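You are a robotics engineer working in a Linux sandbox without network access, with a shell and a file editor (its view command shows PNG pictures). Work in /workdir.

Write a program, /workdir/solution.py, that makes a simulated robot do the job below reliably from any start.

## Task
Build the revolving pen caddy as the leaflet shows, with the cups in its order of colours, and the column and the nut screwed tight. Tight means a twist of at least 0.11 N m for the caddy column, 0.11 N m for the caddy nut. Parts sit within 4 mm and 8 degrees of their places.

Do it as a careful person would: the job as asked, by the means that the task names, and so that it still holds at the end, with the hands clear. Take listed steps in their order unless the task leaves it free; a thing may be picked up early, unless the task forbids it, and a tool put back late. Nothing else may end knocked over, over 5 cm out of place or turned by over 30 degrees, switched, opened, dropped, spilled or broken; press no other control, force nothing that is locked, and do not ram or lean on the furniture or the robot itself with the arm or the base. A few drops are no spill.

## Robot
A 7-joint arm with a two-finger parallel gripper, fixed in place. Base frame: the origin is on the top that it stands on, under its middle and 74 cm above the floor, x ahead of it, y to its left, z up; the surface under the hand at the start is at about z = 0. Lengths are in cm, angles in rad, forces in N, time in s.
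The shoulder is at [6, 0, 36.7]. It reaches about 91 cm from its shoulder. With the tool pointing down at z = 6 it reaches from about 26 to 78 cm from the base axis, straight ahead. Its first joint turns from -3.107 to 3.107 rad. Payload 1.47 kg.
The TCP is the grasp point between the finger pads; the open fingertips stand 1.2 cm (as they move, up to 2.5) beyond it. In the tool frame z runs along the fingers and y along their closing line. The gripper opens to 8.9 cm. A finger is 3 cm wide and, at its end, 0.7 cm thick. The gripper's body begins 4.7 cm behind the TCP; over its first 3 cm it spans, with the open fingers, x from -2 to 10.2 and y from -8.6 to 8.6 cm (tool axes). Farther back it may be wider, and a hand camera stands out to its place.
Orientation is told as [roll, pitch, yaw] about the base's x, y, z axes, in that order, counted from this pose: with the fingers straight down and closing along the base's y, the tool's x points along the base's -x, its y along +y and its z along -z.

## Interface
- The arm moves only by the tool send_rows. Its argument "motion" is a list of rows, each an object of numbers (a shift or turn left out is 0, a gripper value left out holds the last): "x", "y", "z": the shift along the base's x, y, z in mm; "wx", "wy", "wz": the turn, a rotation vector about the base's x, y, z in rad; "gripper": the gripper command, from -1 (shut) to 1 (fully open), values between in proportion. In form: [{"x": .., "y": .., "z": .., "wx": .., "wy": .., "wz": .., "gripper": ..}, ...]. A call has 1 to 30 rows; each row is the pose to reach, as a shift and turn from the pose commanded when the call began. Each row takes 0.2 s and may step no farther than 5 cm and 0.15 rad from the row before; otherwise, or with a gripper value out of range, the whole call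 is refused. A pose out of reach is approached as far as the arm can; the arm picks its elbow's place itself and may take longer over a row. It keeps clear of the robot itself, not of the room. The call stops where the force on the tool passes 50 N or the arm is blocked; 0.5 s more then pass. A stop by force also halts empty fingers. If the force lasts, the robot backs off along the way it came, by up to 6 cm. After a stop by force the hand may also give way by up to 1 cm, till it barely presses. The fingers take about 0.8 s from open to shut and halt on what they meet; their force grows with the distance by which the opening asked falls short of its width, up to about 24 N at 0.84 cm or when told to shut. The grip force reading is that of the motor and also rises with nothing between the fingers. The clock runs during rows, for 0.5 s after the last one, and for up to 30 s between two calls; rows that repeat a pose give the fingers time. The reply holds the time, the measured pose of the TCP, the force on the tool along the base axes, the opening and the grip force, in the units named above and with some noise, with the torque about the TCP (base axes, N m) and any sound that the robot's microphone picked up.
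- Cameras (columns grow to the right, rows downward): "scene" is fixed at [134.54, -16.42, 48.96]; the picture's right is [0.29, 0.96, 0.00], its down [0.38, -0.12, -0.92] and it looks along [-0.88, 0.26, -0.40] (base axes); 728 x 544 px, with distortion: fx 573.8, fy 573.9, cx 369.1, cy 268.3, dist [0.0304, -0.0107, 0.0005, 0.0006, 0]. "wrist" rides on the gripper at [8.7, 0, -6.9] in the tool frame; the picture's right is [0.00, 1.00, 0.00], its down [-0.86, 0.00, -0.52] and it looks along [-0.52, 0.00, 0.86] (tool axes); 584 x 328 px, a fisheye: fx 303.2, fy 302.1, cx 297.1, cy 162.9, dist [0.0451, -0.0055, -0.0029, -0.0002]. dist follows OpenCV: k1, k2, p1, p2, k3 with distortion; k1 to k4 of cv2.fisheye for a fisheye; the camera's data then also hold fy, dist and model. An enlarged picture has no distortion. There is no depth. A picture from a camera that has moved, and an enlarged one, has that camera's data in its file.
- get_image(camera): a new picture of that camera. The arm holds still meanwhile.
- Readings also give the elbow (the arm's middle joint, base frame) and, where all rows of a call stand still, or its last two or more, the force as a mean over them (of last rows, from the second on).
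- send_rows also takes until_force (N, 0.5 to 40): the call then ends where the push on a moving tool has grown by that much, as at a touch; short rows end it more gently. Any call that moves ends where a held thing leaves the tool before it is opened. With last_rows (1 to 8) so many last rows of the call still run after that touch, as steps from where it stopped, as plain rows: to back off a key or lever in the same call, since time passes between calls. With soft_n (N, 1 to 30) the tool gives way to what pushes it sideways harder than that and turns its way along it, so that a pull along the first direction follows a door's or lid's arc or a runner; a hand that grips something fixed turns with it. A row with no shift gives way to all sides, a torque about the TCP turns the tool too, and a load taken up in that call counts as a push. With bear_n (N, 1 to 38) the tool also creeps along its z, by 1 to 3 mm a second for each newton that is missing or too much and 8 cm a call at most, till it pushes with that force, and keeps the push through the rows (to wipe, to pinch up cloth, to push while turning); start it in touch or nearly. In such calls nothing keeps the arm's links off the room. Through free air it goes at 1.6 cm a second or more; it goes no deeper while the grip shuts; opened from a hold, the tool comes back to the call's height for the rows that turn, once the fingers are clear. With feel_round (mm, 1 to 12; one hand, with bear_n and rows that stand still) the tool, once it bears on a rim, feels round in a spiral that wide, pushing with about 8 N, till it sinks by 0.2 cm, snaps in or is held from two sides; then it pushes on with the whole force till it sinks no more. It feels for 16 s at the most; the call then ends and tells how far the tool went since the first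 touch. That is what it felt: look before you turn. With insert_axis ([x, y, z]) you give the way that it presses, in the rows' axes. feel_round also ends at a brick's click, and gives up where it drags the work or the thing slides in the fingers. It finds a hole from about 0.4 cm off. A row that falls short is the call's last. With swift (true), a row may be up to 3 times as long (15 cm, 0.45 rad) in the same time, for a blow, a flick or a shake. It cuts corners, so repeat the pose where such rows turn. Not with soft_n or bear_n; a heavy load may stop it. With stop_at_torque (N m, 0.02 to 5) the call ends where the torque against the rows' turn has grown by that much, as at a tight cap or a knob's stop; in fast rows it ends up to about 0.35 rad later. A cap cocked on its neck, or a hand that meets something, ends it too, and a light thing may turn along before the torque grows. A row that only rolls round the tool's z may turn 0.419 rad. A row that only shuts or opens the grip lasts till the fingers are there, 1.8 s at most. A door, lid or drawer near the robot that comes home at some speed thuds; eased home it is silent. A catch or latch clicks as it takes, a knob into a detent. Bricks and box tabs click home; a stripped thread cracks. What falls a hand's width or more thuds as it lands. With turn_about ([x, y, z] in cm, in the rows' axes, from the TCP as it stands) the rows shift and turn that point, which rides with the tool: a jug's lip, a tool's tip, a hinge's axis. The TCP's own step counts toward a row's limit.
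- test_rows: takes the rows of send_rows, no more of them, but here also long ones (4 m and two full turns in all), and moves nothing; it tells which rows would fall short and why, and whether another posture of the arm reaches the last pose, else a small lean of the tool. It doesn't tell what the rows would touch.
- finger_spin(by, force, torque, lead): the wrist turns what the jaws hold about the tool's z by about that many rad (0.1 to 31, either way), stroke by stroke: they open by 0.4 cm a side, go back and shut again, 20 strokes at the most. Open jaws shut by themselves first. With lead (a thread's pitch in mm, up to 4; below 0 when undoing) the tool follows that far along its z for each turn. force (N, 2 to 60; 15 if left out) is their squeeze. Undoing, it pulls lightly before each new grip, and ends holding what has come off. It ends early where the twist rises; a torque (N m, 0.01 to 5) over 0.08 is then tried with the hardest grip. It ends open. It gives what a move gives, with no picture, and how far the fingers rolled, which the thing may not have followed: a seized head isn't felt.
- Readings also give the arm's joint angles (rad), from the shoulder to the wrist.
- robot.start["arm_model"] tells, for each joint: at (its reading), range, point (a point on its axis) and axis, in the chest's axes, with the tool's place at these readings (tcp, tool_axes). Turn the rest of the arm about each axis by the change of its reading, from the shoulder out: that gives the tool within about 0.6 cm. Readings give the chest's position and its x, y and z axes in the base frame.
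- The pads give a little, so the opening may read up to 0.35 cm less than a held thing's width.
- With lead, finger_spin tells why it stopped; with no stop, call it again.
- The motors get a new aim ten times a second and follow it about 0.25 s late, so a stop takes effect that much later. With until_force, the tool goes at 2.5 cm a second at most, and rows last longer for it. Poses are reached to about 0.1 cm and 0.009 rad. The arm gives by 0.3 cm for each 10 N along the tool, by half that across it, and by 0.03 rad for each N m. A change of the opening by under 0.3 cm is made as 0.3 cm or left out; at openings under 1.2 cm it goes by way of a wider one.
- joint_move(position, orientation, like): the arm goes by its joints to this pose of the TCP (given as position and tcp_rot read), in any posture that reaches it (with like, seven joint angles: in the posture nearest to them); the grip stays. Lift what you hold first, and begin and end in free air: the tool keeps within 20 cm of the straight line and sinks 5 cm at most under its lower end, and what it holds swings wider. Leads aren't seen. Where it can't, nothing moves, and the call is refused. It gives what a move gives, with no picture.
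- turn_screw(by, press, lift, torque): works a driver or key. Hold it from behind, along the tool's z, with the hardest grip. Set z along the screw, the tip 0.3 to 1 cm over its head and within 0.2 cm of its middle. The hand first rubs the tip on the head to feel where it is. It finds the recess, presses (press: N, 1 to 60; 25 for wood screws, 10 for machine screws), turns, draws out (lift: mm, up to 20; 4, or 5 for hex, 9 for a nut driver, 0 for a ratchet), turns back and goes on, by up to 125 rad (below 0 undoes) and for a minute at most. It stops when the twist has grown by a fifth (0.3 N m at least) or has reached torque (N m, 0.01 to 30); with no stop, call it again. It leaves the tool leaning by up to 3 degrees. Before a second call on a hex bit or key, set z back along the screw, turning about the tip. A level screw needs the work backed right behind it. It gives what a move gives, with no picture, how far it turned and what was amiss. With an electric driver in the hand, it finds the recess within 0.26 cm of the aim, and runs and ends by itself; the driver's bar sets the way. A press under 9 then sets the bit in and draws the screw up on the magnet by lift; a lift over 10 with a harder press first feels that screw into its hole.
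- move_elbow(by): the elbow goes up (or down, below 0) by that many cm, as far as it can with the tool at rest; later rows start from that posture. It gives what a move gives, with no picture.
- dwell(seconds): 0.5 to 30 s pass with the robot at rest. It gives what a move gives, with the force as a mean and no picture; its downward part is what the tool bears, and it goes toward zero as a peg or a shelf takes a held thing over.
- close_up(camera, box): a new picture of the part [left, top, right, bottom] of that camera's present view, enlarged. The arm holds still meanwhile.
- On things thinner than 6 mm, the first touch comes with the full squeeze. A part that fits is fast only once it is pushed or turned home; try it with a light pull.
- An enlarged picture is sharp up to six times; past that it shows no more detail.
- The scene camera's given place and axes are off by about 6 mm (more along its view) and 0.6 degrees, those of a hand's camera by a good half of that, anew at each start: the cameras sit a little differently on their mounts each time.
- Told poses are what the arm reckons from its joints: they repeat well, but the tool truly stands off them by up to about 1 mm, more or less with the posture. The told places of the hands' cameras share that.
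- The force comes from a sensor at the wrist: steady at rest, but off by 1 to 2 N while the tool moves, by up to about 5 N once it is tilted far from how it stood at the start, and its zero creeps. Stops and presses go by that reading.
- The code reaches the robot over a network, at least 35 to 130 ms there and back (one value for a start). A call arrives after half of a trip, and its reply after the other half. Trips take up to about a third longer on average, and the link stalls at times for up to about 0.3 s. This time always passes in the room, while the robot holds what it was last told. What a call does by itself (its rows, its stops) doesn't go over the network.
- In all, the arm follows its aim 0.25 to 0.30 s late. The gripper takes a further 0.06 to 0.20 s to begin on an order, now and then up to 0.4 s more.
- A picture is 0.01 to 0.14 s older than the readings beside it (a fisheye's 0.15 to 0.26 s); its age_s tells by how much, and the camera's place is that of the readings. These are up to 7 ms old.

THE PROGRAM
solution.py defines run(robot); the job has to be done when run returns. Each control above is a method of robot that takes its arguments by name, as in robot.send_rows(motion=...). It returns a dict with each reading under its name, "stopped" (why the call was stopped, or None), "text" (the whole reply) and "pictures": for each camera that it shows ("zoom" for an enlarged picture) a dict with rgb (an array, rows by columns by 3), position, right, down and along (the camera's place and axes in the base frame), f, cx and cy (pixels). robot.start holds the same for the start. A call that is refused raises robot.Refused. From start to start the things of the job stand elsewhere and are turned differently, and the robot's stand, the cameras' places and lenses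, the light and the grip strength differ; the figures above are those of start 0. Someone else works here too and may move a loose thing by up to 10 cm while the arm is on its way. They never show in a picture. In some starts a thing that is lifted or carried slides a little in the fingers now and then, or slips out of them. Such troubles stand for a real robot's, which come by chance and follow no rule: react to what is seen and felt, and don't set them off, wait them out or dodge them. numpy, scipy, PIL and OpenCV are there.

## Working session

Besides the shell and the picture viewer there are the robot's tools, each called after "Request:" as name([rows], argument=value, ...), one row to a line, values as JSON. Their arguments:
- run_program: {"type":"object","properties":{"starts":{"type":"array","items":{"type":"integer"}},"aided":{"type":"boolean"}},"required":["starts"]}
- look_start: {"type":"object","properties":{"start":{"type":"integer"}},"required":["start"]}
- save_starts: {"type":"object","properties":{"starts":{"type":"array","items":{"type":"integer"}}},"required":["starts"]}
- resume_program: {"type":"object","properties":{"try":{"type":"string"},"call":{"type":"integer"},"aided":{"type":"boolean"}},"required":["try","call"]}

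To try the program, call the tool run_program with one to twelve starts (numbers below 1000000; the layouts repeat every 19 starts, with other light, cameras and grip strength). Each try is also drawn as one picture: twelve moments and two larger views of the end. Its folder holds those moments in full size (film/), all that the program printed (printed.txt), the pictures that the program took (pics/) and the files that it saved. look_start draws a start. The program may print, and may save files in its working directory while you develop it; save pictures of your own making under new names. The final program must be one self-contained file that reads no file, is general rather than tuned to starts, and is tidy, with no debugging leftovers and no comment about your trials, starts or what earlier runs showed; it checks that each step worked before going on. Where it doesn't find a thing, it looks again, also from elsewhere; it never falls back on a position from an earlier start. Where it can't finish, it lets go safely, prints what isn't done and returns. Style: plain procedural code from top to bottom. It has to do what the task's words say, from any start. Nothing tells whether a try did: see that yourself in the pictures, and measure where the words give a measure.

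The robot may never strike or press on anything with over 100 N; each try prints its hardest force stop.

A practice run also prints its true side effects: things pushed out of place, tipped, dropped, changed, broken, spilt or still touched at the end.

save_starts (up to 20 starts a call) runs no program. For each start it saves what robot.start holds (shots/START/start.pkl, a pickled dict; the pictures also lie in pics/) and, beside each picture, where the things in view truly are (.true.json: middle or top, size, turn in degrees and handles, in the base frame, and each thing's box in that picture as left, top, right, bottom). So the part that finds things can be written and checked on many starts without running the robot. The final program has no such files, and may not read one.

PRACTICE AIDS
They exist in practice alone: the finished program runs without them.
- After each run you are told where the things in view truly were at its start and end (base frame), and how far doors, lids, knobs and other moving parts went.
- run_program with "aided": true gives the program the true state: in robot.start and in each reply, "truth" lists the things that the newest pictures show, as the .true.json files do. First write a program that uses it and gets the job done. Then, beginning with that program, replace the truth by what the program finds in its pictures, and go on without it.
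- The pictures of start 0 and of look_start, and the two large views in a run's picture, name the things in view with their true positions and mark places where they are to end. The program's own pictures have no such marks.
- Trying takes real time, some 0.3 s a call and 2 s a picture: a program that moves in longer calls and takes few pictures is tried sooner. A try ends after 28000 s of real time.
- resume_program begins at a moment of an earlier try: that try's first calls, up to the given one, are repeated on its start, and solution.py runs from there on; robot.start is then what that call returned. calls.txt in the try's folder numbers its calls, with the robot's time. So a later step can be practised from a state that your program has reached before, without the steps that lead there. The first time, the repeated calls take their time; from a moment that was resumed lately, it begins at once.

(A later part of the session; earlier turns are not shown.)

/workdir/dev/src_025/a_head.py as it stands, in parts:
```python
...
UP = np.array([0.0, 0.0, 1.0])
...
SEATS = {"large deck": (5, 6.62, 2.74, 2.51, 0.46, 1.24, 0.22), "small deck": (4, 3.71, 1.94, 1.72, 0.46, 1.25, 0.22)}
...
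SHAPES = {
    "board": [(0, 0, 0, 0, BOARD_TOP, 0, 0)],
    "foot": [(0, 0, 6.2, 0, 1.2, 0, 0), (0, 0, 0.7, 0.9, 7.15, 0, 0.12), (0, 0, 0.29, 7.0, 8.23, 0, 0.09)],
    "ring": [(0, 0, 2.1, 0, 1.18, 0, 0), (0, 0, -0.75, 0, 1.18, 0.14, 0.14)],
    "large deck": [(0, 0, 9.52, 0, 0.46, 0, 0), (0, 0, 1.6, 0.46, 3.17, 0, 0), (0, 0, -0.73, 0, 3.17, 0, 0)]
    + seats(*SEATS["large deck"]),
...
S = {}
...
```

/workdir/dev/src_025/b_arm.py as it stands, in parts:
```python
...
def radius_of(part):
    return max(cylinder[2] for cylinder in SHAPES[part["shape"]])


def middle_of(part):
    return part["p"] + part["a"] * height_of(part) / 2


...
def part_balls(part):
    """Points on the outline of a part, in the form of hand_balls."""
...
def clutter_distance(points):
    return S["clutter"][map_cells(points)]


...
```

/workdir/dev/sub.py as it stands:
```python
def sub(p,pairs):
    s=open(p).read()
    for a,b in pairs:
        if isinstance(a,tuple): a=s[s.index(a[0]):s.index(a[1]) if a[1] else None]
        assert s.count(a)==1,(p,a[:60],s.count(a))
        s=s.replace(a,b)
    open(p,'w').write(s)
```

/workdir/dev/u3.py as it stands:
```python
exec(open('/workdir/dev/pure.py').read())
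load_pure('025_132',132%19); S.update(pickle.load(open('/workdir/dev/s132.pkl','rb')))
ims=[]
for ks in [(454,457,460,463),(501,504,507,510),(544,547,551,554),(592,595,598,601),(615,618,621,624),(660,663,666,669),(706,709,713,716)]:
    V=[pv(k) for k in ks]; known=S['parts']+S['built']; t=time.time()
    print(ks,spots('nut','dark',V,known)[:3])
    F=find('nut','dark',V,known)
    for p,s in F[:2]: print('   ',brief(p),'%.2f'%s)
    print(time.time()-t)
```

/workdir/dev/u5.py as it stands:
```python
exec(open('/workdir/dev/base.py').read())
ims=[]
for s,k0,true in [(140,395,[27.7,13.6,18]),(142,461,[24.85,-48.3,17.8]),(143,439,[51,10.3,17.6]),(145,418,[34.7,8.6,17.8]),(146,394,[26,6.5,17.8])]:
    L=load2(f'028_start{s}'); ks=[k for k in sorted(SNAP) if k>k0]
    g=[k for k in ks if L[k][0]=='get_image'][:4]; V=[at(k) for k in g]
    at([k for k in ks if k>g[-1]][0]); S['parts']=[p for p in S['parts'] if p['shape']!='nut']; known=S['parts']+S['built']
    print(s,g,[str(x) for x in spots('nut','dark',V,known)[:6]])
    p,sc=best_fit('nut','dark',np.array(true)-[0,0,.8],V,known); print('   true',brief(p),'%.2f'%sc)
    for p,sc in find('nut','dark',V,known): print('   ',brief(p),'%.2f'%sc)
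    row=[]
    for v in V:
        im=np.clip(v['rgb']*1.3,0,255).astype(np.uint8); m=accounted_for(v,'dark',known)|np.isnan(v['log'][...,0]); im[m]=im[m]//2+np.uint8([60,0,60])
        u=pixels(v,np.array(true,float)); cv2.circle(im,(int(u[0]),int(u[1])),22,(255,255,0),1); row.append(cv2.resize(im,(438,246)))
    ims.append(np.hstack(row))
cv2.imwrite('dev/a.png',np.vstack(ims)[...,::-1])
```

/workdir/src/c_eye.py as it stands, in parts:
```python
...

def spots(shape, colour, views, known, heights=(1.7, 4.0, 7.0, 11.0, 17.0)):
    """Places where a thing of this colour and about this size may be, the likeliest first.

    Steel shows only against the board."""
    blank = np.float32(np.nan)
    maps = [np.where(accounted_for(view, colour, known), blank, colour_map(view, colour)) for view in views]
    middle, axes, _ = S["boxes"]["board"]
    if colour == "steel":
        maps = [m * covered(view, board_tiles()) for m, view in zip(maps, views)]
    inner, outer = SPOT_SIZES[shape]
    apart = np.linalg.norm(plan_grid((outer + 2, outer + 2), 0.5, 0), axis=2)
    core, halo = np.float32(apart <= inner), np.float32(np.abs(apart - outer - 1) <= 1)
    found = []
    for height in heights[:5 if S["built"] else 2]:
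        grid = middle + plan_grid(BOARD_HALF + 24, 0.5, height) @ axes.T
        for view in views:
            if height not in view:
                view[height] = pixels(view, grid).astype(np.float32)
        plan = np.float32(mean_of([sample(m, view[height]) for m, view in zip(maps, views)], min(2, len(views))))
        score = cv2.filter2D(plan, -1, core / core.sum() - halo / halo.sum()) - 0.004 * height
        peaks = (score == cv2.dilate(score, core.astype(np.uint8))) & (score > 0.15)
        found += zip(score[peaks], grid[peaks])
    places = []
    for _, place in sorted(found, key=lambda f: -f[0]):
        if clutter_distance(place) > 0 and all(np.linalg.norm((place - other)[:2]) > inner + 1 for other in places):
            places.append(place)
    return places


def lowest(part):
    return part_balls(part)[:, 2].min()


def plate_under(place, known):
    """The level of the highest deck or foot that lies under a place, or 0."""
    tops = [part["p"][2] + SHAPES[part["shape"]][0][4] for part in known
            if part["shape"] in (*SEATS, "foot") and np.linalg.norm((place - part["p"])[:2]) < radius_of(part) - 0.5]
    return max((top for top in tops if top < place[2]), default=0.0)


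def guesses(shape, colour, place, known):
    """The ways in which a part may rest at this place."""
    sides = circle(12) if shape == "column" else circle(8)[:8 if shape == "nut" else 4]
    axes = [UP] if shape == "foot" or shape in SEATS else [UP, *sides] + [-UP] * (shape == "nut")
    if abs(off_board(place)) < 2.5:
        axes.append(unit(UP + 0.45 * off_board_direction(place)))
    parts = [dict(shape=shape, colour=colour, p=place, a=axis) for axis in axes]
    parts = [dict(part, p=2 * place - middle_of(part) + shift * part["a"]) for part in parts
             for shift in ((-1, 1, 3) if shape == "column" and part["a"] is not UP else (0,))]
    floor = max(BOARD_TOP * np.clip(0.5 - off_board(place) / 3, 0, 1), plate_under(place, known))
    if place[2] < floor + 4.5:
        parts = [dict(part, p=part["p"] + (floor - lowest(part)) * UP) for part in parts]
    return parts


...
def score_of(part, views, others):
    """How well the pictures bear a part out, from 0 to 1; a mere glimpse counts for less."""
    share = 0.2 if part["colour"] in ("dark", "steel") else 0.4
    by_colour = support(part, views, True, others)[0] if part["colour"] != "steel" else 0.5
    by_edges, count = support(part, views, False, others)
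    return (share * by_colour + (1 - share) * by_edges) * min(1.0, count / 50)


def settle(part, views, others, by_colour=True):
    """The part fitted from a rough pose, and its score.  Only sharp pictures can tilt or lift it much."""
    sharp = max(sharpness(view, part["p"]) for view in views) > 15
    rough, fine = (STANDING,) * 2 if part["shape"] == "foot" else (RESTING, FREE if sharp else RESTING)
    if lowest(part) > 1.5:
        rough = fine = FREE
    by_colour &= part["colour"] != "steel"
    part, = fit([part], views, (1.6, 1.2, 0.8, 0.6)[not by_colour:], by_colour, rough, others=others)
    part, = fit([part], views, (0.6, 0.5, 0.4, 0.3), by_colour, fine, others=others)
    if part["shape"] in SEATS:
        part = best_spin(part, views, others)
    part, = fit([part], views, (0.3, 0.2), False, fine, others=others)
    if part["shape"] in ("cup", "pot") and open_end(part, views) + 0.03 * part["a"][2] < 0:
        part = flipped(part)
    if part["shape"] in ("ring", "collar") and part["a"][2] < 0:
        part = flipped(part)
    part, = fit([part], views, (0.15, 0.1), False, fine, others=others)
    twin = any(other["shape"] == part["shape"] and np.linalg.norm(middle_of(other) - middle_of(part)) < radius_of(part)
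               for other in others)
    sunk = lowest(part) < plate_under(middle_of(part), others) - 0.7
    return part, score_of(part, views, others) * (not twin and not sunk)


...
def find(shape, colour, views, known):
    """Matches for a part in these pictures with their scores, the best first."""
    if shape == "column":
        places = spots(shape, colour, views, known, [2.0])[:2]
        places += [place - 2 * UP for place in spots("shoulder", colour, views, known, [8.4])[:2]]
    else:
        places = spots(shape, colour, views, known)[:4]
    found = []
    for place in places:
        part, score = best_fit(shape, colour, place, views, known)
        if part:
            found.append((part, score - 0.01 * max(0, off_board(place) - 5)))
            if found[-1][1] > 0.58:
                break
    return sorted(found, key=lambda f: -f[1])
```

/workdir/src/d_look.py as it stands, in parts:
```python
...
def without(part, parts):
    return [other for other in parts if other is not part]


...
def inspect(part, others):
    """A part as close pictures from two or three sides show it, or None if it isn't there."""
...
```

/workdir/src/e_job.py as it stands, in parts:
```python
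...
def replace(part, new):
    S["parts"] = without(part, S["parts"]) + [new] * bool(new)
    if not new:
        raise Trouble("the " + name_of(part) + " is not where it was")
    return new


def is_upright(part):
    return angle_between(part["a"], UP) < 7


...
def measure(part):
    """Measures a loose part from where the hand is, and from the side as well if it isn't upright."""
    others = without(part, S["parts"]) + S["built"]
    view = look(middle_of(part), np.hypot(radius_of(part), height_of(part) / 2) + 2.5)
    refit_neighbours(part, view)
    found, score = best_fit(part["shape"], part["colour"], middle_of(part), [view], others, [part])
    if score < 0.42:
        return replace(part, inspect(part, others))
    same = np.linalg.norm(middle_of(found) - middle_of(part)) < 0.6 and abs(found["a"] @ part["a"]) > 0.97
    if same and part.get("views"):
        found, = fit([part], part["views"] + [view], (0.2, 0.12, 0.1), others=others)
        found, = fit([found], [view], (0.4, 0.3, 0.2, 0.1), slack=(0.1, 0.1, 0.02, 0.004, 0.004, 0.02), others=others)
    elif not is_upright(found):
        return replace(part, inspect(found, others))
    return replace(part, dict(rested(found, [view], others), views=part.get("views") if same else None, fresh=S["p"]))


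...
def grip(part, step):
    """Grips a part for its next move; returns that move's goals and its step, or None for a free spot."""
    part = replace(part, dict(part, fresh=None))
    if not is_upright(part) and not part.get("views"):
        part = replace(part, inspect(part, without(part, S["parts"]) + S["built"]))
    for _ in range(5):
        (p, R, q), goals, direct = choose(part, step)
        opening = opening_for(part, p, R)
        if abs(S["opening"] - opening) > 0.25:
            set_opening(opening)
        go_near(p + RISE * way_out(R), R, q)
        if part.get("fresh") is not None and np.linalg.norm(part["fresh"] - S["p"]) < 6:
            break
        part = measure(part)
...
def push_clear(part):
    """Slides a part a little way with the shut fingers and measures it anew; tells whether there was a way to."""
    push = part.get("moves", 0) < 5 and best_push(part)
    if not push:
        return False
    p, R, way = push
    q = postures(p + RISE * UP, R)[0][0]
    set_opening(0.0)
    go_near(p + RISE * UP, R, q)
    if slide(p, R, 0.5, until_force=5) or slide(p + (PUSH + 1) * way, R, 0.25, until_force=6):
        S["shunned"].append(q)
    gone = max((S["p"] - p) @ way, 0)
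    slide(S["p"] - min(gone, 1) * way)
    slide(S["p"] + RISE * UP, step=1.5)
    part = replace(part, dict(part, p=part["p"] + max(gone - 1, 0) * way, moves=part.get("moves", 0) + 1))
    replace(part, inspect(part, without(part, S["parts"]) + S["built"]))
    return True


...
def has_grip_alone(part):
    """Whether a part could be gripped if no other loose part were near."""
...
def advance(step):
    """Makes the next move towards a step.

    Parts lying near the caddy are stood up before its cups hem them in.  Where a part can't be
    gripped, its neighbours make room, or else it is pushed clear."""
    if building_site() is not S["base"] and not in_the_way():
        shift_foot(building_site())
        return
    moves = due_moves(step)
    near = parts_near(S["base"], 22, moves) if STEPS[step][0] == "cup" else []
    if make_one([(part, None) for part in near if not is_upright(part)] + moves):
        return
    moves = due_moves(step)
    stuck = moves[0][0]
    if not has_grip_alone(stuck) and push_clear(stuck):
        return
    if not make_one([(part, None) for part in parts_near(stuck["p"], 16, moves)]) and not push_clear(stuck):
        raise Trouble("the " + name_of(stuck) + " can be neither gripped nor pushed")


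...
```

View /workdir/dev/a.png

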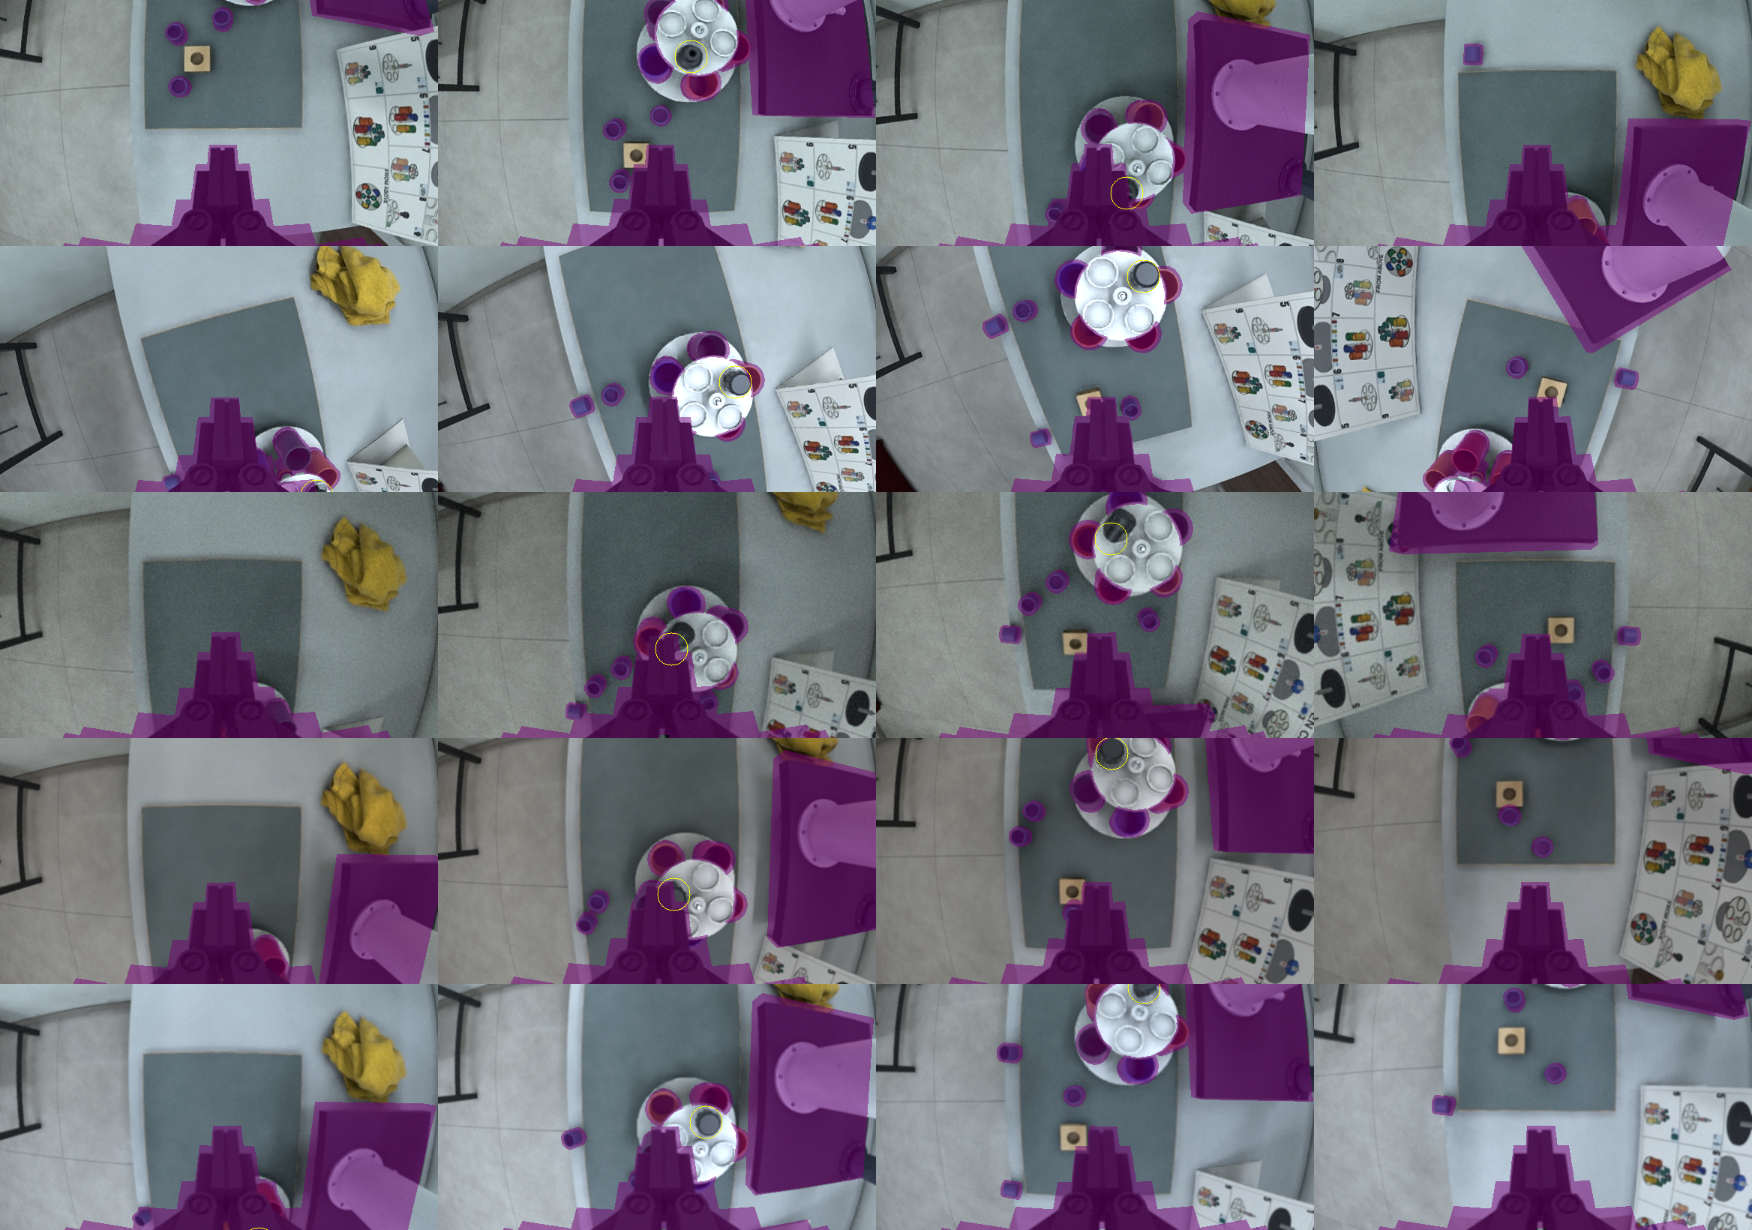

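```bash
cd /workdir; cat > /tmp/e5.py <<'EOF'
import sys; sys.path.insert(0,'/workdir/dev')
from sub import sub
sub('/workdir/src/c_eye.py',[
(('def plate_under(place, known):','def guesses('),''),
('''def spots(shape, colour, views, known, heights=(1.7, 4.0, 7.0, 11.0, 17.0)):
    """Places where a thing of this colour and about this size may be, the likeliest first.

    Steel shows only against the board."""
''','''def plate_under(places, known):
    """The level of the highest deck or foot that lies under each place, or 0."""
    level = np.zeros(places.shape[:-1])
    for part in known:
        if part["shape"] in (*SEATS, "foot"):
            top = part["p"][2] + SHAPES[part["shape"]][0][4]
            over = np.linalg.norm((places - part["p"])[..., :2], axis=-1) < radius_of(part) - 0.5
            level = np.maximum(level, top * (over & (places[..., 2] > top)))
    return level


def spots(shape, colour, views, known, heights=(1.7, 4.0), on_caddy=()):
    """Places where a thing of this colour and about this size may be, the likeliest first.

    It is sought at some heights everywhere, at others only over the caddy.  Steel shows only against the board."""
'''),
('''    for height in heights[:5 if S["built"] else 2]:
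''','''    for height in (*heights, *on_caddy):
'''),
('''        found += zip(score[peaks], grid[peaks])
''','''        if height in on_caddy:
            peaks &= plate_under(grid, known) > 0
        found += zip(score[peaks], grid[peaks])
'''),
('''    sunk = lowest(part) < plate_under(middle_of(part), others) - 0.7
    return part, score_of(part, views, others) * (not twin and not sunk)
''','''    return part, score_of(part, views, others) * (not twin and not is_sunk(part, others))
'''),
('''def settle(part''','''def is_sunk(part, others):
    """Whether a part would reach into the table, or through a deck or the foot."""
    points = part_balls(part)[:, :3]
    return np.any(points[:, 2] < plate_under(points * [1, 1, 0] + points[:, 2].max() * UP, others) - 0.7)


def settle(part'''),
('''spots(shape, colour, views, known)[:4]''','''spots(shape, colour, views, known, on_caddy=(7.0, 11.0, 17.0))[:6]'''),
])
EOF
python /tmp/e5.py; grep -n '.\{121,\}' src/*.py | cut -c1-60; sed -i "s/spots('nut','dark',V,known)/spots('nut','dark',V,known,on_caddy=(7.,11.,17.))/" dev/u5.py dev/u3.py; python dev/u5.py; python dev/u3.py
```

```text
140 [399, 402, 405, 408] ['[29.83 19.68  4.01]', '[16.34  5.68  3.99]', '[27.33 13.17 17.  ]', '[15.84  3.67  3.99]', '[15.34 -1.32  1.68]', '[24.33 19.18  1.71]']
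   true nut p[27.73 13.51 19.94] a[-0.   -0.02 -1.  ] s2.84 0.59
    nut p[28.48 13.88 19.95] a[-0.27 -0.14 -0.95] s-0.66 0.62
    nut p[15.85  7.39  2.33] a[ 1.   -0.07 -0.01] s0.71 0.45
    nut p[30.47 20.62  2.58] a[-0.36 -0.93  0.  ] s0.42 0.36
142 [465, 468, 471, 474] ['[ 33.54 -37.93   1.68]', '[ 25.46 -48.13  17.04]', '[ 22.25 -48.53   7.05]', '[ 34.26 -50.65   4.02]', '[ 58.99 -13.87   3.82]', '[ 30.02 -47.12   4.02]']
   true nut p[ 25.19 -48.34  15.91] a[-0.08 -0.02  1.  ] s0.00 0.77
    nut p[ 25.12 -48.38  15.92] a[-0.06 -0.01  1.  ] s0.02 0.77
    nut p[ 31.18 -39.55   2.35] a[0.74 0.68 0.01] s-0.04 0.40
143 [443, 446, 449, 452] ['[52.64  8.89 11.  ]', '[60.15  3.9   4.  ]', '[45.63 16.88  4.  ]', '[49.64  6.38  1.7 ]', '[12.16 -5.17  1.71]', '[ 79.67 -12.58   1.69]']
   true nut p[51.03 10.4  17.12] a[ 0.78 -0.49  0.38] s-0.51 0.63
    nut p[49.78  9.12 10.89] a[ 0.96 -0.27 -0.05] s0.53 0.41
    nut p[59.65  2.63  2.22] a[-0.67  0.74  0.07] s-0.05 0.41
    nut p[44.63 19.03  2.62] a[ 0.38 -0.92 -0.13] s0.39 0.32
    nut p[10.93 -7.25  1.61] a[0.03 1.   0.06] s-0.03 0.31
    nut p[ 80.65 -14.23  -0.11] a[-0.05  0.02  1.  ] s0.11 0.27
145 [422, 425, 428, 431] ['[34.3   8.26 17.  ]', '[33.79  0.28  1.69]', '[ 11.79 -19.22   1.68]', '[ 0.8  67.78  1.79]', '[34.29  5.27  7.  ]', '[ 5.29 21.78  4.04]']
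   true nut p[35.06  8.62 16.28] a[-0.07  0.    1.  ] s0.00 0.75
    nut p[35.05  8.61 16.28] a[-0.06  0.01  1.  ] s0.00 0.74
146 [398, 401, 404, 407] ['[15.46  6.81  1.71]', '[15.96  3.81  4.  ]', '[26.47  6.29 17.  ]', '[23.46  0.32  1.69]', '[20.97  6.29 17.  ]', '[14.96 -0.69  1.7 ]']
   true nut p[26.2   6.26 16.07] a[-0.06  0.01  1.  ] s-0.00 0.65
    nut p[26.19  6.26 16.07] a[-0.05  0.01  1.  ] s-0.00 0.66
    nut p[18.99  7.86  1.9 ] a[-0.89 -0.45  0.03] s0.47 0.41
    nut p[18.18  5.53  2.26] a[-0.84 -0.54 -0.03] s-0.21 0.24
(454, 457, 460, 463) [array([22.82, 11.64, 17.01]), array([36.8, 12.2,  1.7]), array([15.83,  2.15,  4.  ])]
    nut p[23.42 11.15 20.01] a[-0.41  0.25 -0.88] s-2.94 0.50
    nut p[36.61 13.11  0.86] a[-0.02  0.    1.  ] s-0.10 0.37
16.384371042251587
(501, 504, 507, 510) [array([22.82, 11.64, 17.01]), array([36.8, 12.2,  4. ]), array([ 8.78, 19.63,  1.73])]
    nut p[23.63 11.85 19.28] a[-0.21 -0.09 -0.97] s0.84 0.41
    nut p[12.36  8.25  0.  ] a[0.   0.01 1.  ] s0.07 0.34
17.28370428085327
(544, 547, 551, 554) [array([24.83,  0.67,  1.69]), array([36.75, 33.7 ,  1.74]), array([33.26, 29.2 ,  1.73])]
    nut p[31.04  0.06  2.21] a[-0.24  0.97  0.08] s-0.55 0.39
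    nut p[25.24  2.86  2.6 ] a[-0.22 -0.97 -0.1 ] s-0.22 0.39
15.175108909606934
(592, 595, 598, 601) [array([22.82, 11.64, 17.01]), array([14.83, -0.35,  1.69]), array([  6.88, -19.37,   1.67])]
    nut p[23.36 10.9  19.76] a[-0.39  0.31 -0.87] s1.56 0.50
    nut p[34.12 11.85  2.49] a[0.96 0.26 0.01] s-0.52 0.45
18.66841149330139
(615, 618, 621, 624) [array([22.82, 11.64, 17.01]), array([36.8, 12.2,  1.7]), array([14.83,  1.65,  1.7 ])]
    nut p[22.86 11.7  20.01] a[ 0.04 -0.11 -0.99] s-2.38 0.47
    nut p[16.59  6.    2.51] a[ 0.19  0.98 -0.05] s-0.19 0.41
17.45133900642395
(660, 663, 666, 669) [array([22.82, 11.64, 17.01]), array([36.8, 12.2,  4. ]), array([ 9.28, 19.64,  1.73])]
    nut p[23.62 11.87 19.41] a[-0.27 -0.07 -0.96] s0.46 0.41
    nut p[10.22  7.26  1.48] a[0.48 0.88 0.01] s-0.50 0.37
17.00780963897705
(706, 709, 713, 716) [array([36.75, 33.7 ,  1.74]), array([24.33,  0.67,  1.69]), array([37.3 , 12.21,  1.7 ])]
    nut p[37.69 12.54  2.  ] a[-0.93 -0.37  0.1 ] s0.38 0.51
    nut p[ 71.4  -24.25   1.51] a[-0.23  0.97 -0.03] s-0.56 0.42
11.036092519760132
```

```bash
cd /workdir; cat > /tmp/e6.py <<'EOF'
import sys; sys.path.insert(0,'/workdir/dev')
from sub import sub
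sub('/workdir/src/c_eye.py',[
('''        places = spots(shape, colour, views, known, on_caddy=(7.0, 11.0, 17.0))[:6]
''','''        heights, low = (1.7, 4.0, 7.0, 11.0, 17.0), 3 if shape == "cup" else 2
        places = spots(shape, colour, views, known, heights[:low], heights[low:])[:6]
'''),
('''        if clutter_distance(place) > 0 and all(np.linalg.norm((place - other)[:2]) > inner + 1 for other in places):
''','''        new = all(np.linalg.norm((place - other) * [1, 1, 0.45]) > inner + 1 for other in places)
        if new and clutter_distance(place) > 0:
'''),
])
EOF
python /tmp/e6.py; (python dev/u5.py | grep -A2 '^14' | cut -c1-150 > /tmp/r0.txt; timeout 450 python dev/t16.py 0 1 2 3 5 > /tmp/r1.txt 2>&1 ) &  timeout 550 python dev/t16.py 6 9 11 13 14 17 18 > /tmp/r2.txt 2>&1; wait; cat /tmp/r0.txt; grep -h "<<<\|NONE\|Error" /tmp/r1.txt /tmp/r2.txt | cut -c1-330; grep -c close /tmp/r1.txt /tmp/r2.txt; grep -oh ' [a-z]\{4\} 0\.[0-4][0-9]' /tmp/r1.txt /tmp/r2.txt
```

```text
140 [399, 402, 405, 408] ['[29.83 19.68  4.01]', '[16.34  5.68  3.99]', '[27.33 13.17 17.  ]', '[15.84  3.67  3.99]', '[15.34 -1.32  1.68]', '[24.33 1
   true nut p[27.73 13.51 19.94] a[-0.   -0.02 -1.  ] s2.84 0.59
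    nut p[28.48 13.88 19.95] a[-0.27 -0.14 -0.95] s-0.66 0.62
--
142 [465, 468, 471, 474] ['[ 33.54 -37.93   1.68]', '[ 25.46 -48.13  17.04]', '[ 22.25 -48.53   7.05]', '[ 20.46 -48.9    1.75]', '[ 34.26 -50.65   4.
   true nut p[ 25.19 -48.34  15.91] a[-0.08 -0.02  1.  ] s0.00 0.77
    nut p[ 25.12 -48.38  15.92] a[-0.06 -0.01  1.  ] s0.02 0.77
--
143 [443, 446, 449, 452] ['[52.64  8.89 11.  ]', '[53.15  8.39 17.  ]', '[51.64  8.38  4.  ]', '[53.14 10.39  1.7 ]', '[53.14  9.89  7.  ]', '[60.15  
   true nut p[51.03 10.4  17.12] a[ 0.78 -0.49  0.38] s-0.51 0.63
    nut p[51.43 10.35 19.51] a[ 0.57 -0.46 -0.68] s0.12 0.59
--
145 [422, 425, 428, 431] ['[34.3   8.26 17.  ]', '[33.79  0.28  1.69]', '[ 11.79 -19.22   1.68]', '[ 0.8  67.78  1.79]', '[34.29  5.27  7.  ]', '[34.8
   true nut p[35.06  8.62 16.28] a[-0.07  0.    1.  ] s0.00 0.75
    nut p[35.05  8.61 16.28] a[-0.06  0.01  1.  ] s0.00 0.74
146 [398, 401, 404, 407] ['[15.46  6.81  1.71]', '[15.96  3.81  4.  ]', '[26.47  6.29 17.  ]', '[23.46  0.32  1.69]', '[20.97  6.29 17.  ]', '[14.96 -
   true nut p[26.2   6.26 16.07] a[-0.06  0.01  1.  ] s-0.00 0.65
    nut p[26.19  6.26 16.07] a[-0.05  0.01  1.  ] s-0.00 0.66
 cupb 0.64; cupg 0.58; cupy 0.65; cupr 0.56; cupo 0.62 e0.7 t2/0 <<<; rinb 0.73; pott 0.68; pott 0.67; pott 0.66; pott 0.65; larw 0.60; smaw 0.60; colb 0.67; nutd 0.63;
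 cupb 0.63; cupg 0.56; cupy 0.62; cupr 0.53; cupo 0.64 e0.7 t2/0 <<<; rinb 0.83; pott 0.69; pott 0.65; pott 0.65; pott 0.65; larw 0.65; smaw 0.63; colb 0.86; nutd 0.58;
/tmp/r1.txt:5
/tmp/r2.txt:7
```

```bash
cd /workdir; cat > /tmp/e7.py <<'EOF'
import sys; sys.path.insert(0,'/workdir/dev')
from sub import sub
sub('/workdir/src/e_job.py',[
('''    gripped, its neighbours make room, or else it is pushed clear."""
''','''    gripped even after a close look, its neighbours make room, or else it is pushed clear."""
'''),
('''    if not has_grip_alone(stuck) and push_clear(stuck):
''','''    if not stuck.get("views"):
        look_closer(stuck)
        return
    if not has_grip_alone(stuck) and push_clear(stuck):
'''),
('''def is_upright(part):
''','''def look_closer(part):
    return replace(part, inspect(part, without(part, S["parts"]) + S["built"]))


def is_upright(part):
'''),
('''        part = replace(part, inspect(part, without(part, S["parts"]) + S["built"]))
''','''        part = look_closer(part)
'''),
('''    part = replace(part, dict(part, p=part["p"] + max(gone - 1, 0) * way, moves=part.get("moves", 0) + 1))
    replace(part, inspect(part, without(part, S["parts"]) + S["built"]))
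''','''    look_closer(replace(part, dict(part, p=part["p"] + max(gone - 1, 0) * way, moves=part.get("moves", 0) + 1)))
'''),
('''        return replace(part, inspect(part, others))
''','''        return look_closer(part)
'''),
])
EOF
python /tmp/e7.py; grep -n '.\{121,\}' src/*.py | cut -c1-60; grep -n "moves" src/d_look.py src/c_eye.py; cat dev/simplan.py | head -60
```

```text
src/c_eye.py:229:    """Moves parts till their edges lie on those in the pictures; with mount, the hand camera moves too.
exec(open('dev/base.py').read())
class Kin:
    class Refused(Exception): pass
    def reply(s,stop=None):
        p,R=[v[0] for v in forward(s.q)[:2]]
        if S.get('leaf') is not None:
            b=carried_balls(s.w); d=(box_distance(p+b[:,:3]@R.T,S['leaf'])-b[:,3]).min(); s.leaf=min(s.leaf,d)
        return {'position':p,'joint angles':s.q,'tcp_rot':Rotation.from_matrix(R@TOOL_DOWN).as_euler('xyz'),'grip_width':s.w,'contact_force':[0,0,0],'stopped':stop}
    def joint_move(s,position,orientation,like):
        q0=s.q; s.n+=1
        for t in np.linspace(0,1,12): s.q=q0+(np.array(like)-q0)*t; r=s.reply()
        s.top=max(s.top,position[2]); return r
    def dwell(s,seconds): return s.reply()
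    def finger_spin(s,**k): return s.reply('torque')
    def send_rows(s,motion,until_force=None,**k):
        m=motion[-1]
        if 'gripper' in m:
            s.w=(m['gripper']+1)/2*8.9
            if s.w==0 and s.near: s.w=width_of(s.near)
            return s.reply()
        p,R=[v[0] for v in forward(s.q)[:2]]; d=np.array([m['x'],m['y'],m['z']])/10; stop=None
        if until_force and S['held'] and len(motion)>3 and abs(d[2]/len(motion))<.3 and s.low: d[2]+=.4; stop='touch'
        q,ok=postures(p+d,Rotation.from_rotvec([m['wx'],m['wy'],m['wz']]).as_matrix()@R,s.q[None])
        if not ok[0]: print('  (slide unusable)',q[0])
        s.q=q[0]; return s.reply(stop)
def look(*a): return None
def inspect(part,others): return dict(part,views=[1])
def measure(part):
    K.near=part; return replace(part,dict(part,fresh=S['p']))
def measure_held(v): pass
def refit_caddy(*a,**k): return True
_lower=lower
def lower(*a):
    K.low=True; r=_lower(*a); K.low=False; return r
def is_between_fingers(p): return True
def confirm(part,step,v):
    if part['shape'] in SEATS: S['spins'][part['shape']]=part['spin']
    S['parts']=without(part,S['parts']); S['done'].add(step); rebuild(); return True
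_sd=set_down
def set_down(goals,step):
    h=S['held']; t1=angle_between(S['R'][:,2],-UP); r=_sd(goals,step); t2=angle_between(S['R'][:,2],-UP)
    if step is None or t1>2 or t2>2: OUT.append('%s%s %.0f>%.0f'%(name_of(h).replace(' ',''),'' if step is not None else '*' if r['a'][2]>.5 else '_',t1,t2))
    return r
def shift_foot(site):
    OUT.append('foot %.1f'%np.linalg.norm(site-S['base'])); S['base']=site; rebuild()
def setup(s):
    global K
    st=start_of(s); K=Kin(); K.q=np.array([0,-.2,0,1.75,0,1.59,0.]); K.w=0; K.near=None; K.low=False; K.leaf=99; K.n=K.top=0; S['robot']=K
    M,L=pickle.load(open(f'maps/map{s}.pkl','rb')); S.update(M);S['boxes']['block']=(*S['boxes']['block'][:2],BLOCK_HALF); S['done']={0}; rebuild(); S['unmapped']=-10; note(K.reply())
    S['lean back']=min(-.72,postures(S['base']+32*UP,TOOL_DOWN)[0][0][1]-.1)
    if L:
        A=turn(UP,np.radians(L[0]['yaw'])); S['leaf']=np.array(L[0]['centre']),A@turn(np.array([1.,0,0]),-np.arctan2(19.3,26.5)),np.array([21,.3,16.4])
def frame_of(M):
    m,u,_=M['boxes']['board']; c=[p for p in M['parts'] if p['shape']=='column'][0]
    return m,(u if ((c['p']-m)@u)[0]>0 else u@turn(UP,np.pi))
def clash(p,parts):
    B=part_balls(p)[:,:3]
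    if box_distance(B*[1,1,0]+8*UP,S['boxes']['stand']).min()<(.5 if B[:,2].max()>6 else -2): return True
    if p['shape']!='column' and box_distance(B,S['boxes']['block']).min()<.2: return True
    if np.linalg.norm((middle_of(p)-S['pivots'][0])[:2])>82: return True
```

```bash
cd /workdir && wc -l src/*.py && cat build.sh
```

```text
  104 src/a_head.py
  378 src/b_arm.py
  489 src/c_eye.py
  265 src/d_look.py
  749 src/e_job.py
 1985 total
#!/bin/sh
# build.sh [extra dev files]: concatenates the sources into solution.py
cat src/[a-z]_*.py "$@" > solution.py && python -m py_compile solution.py && wc -l solution.py
```

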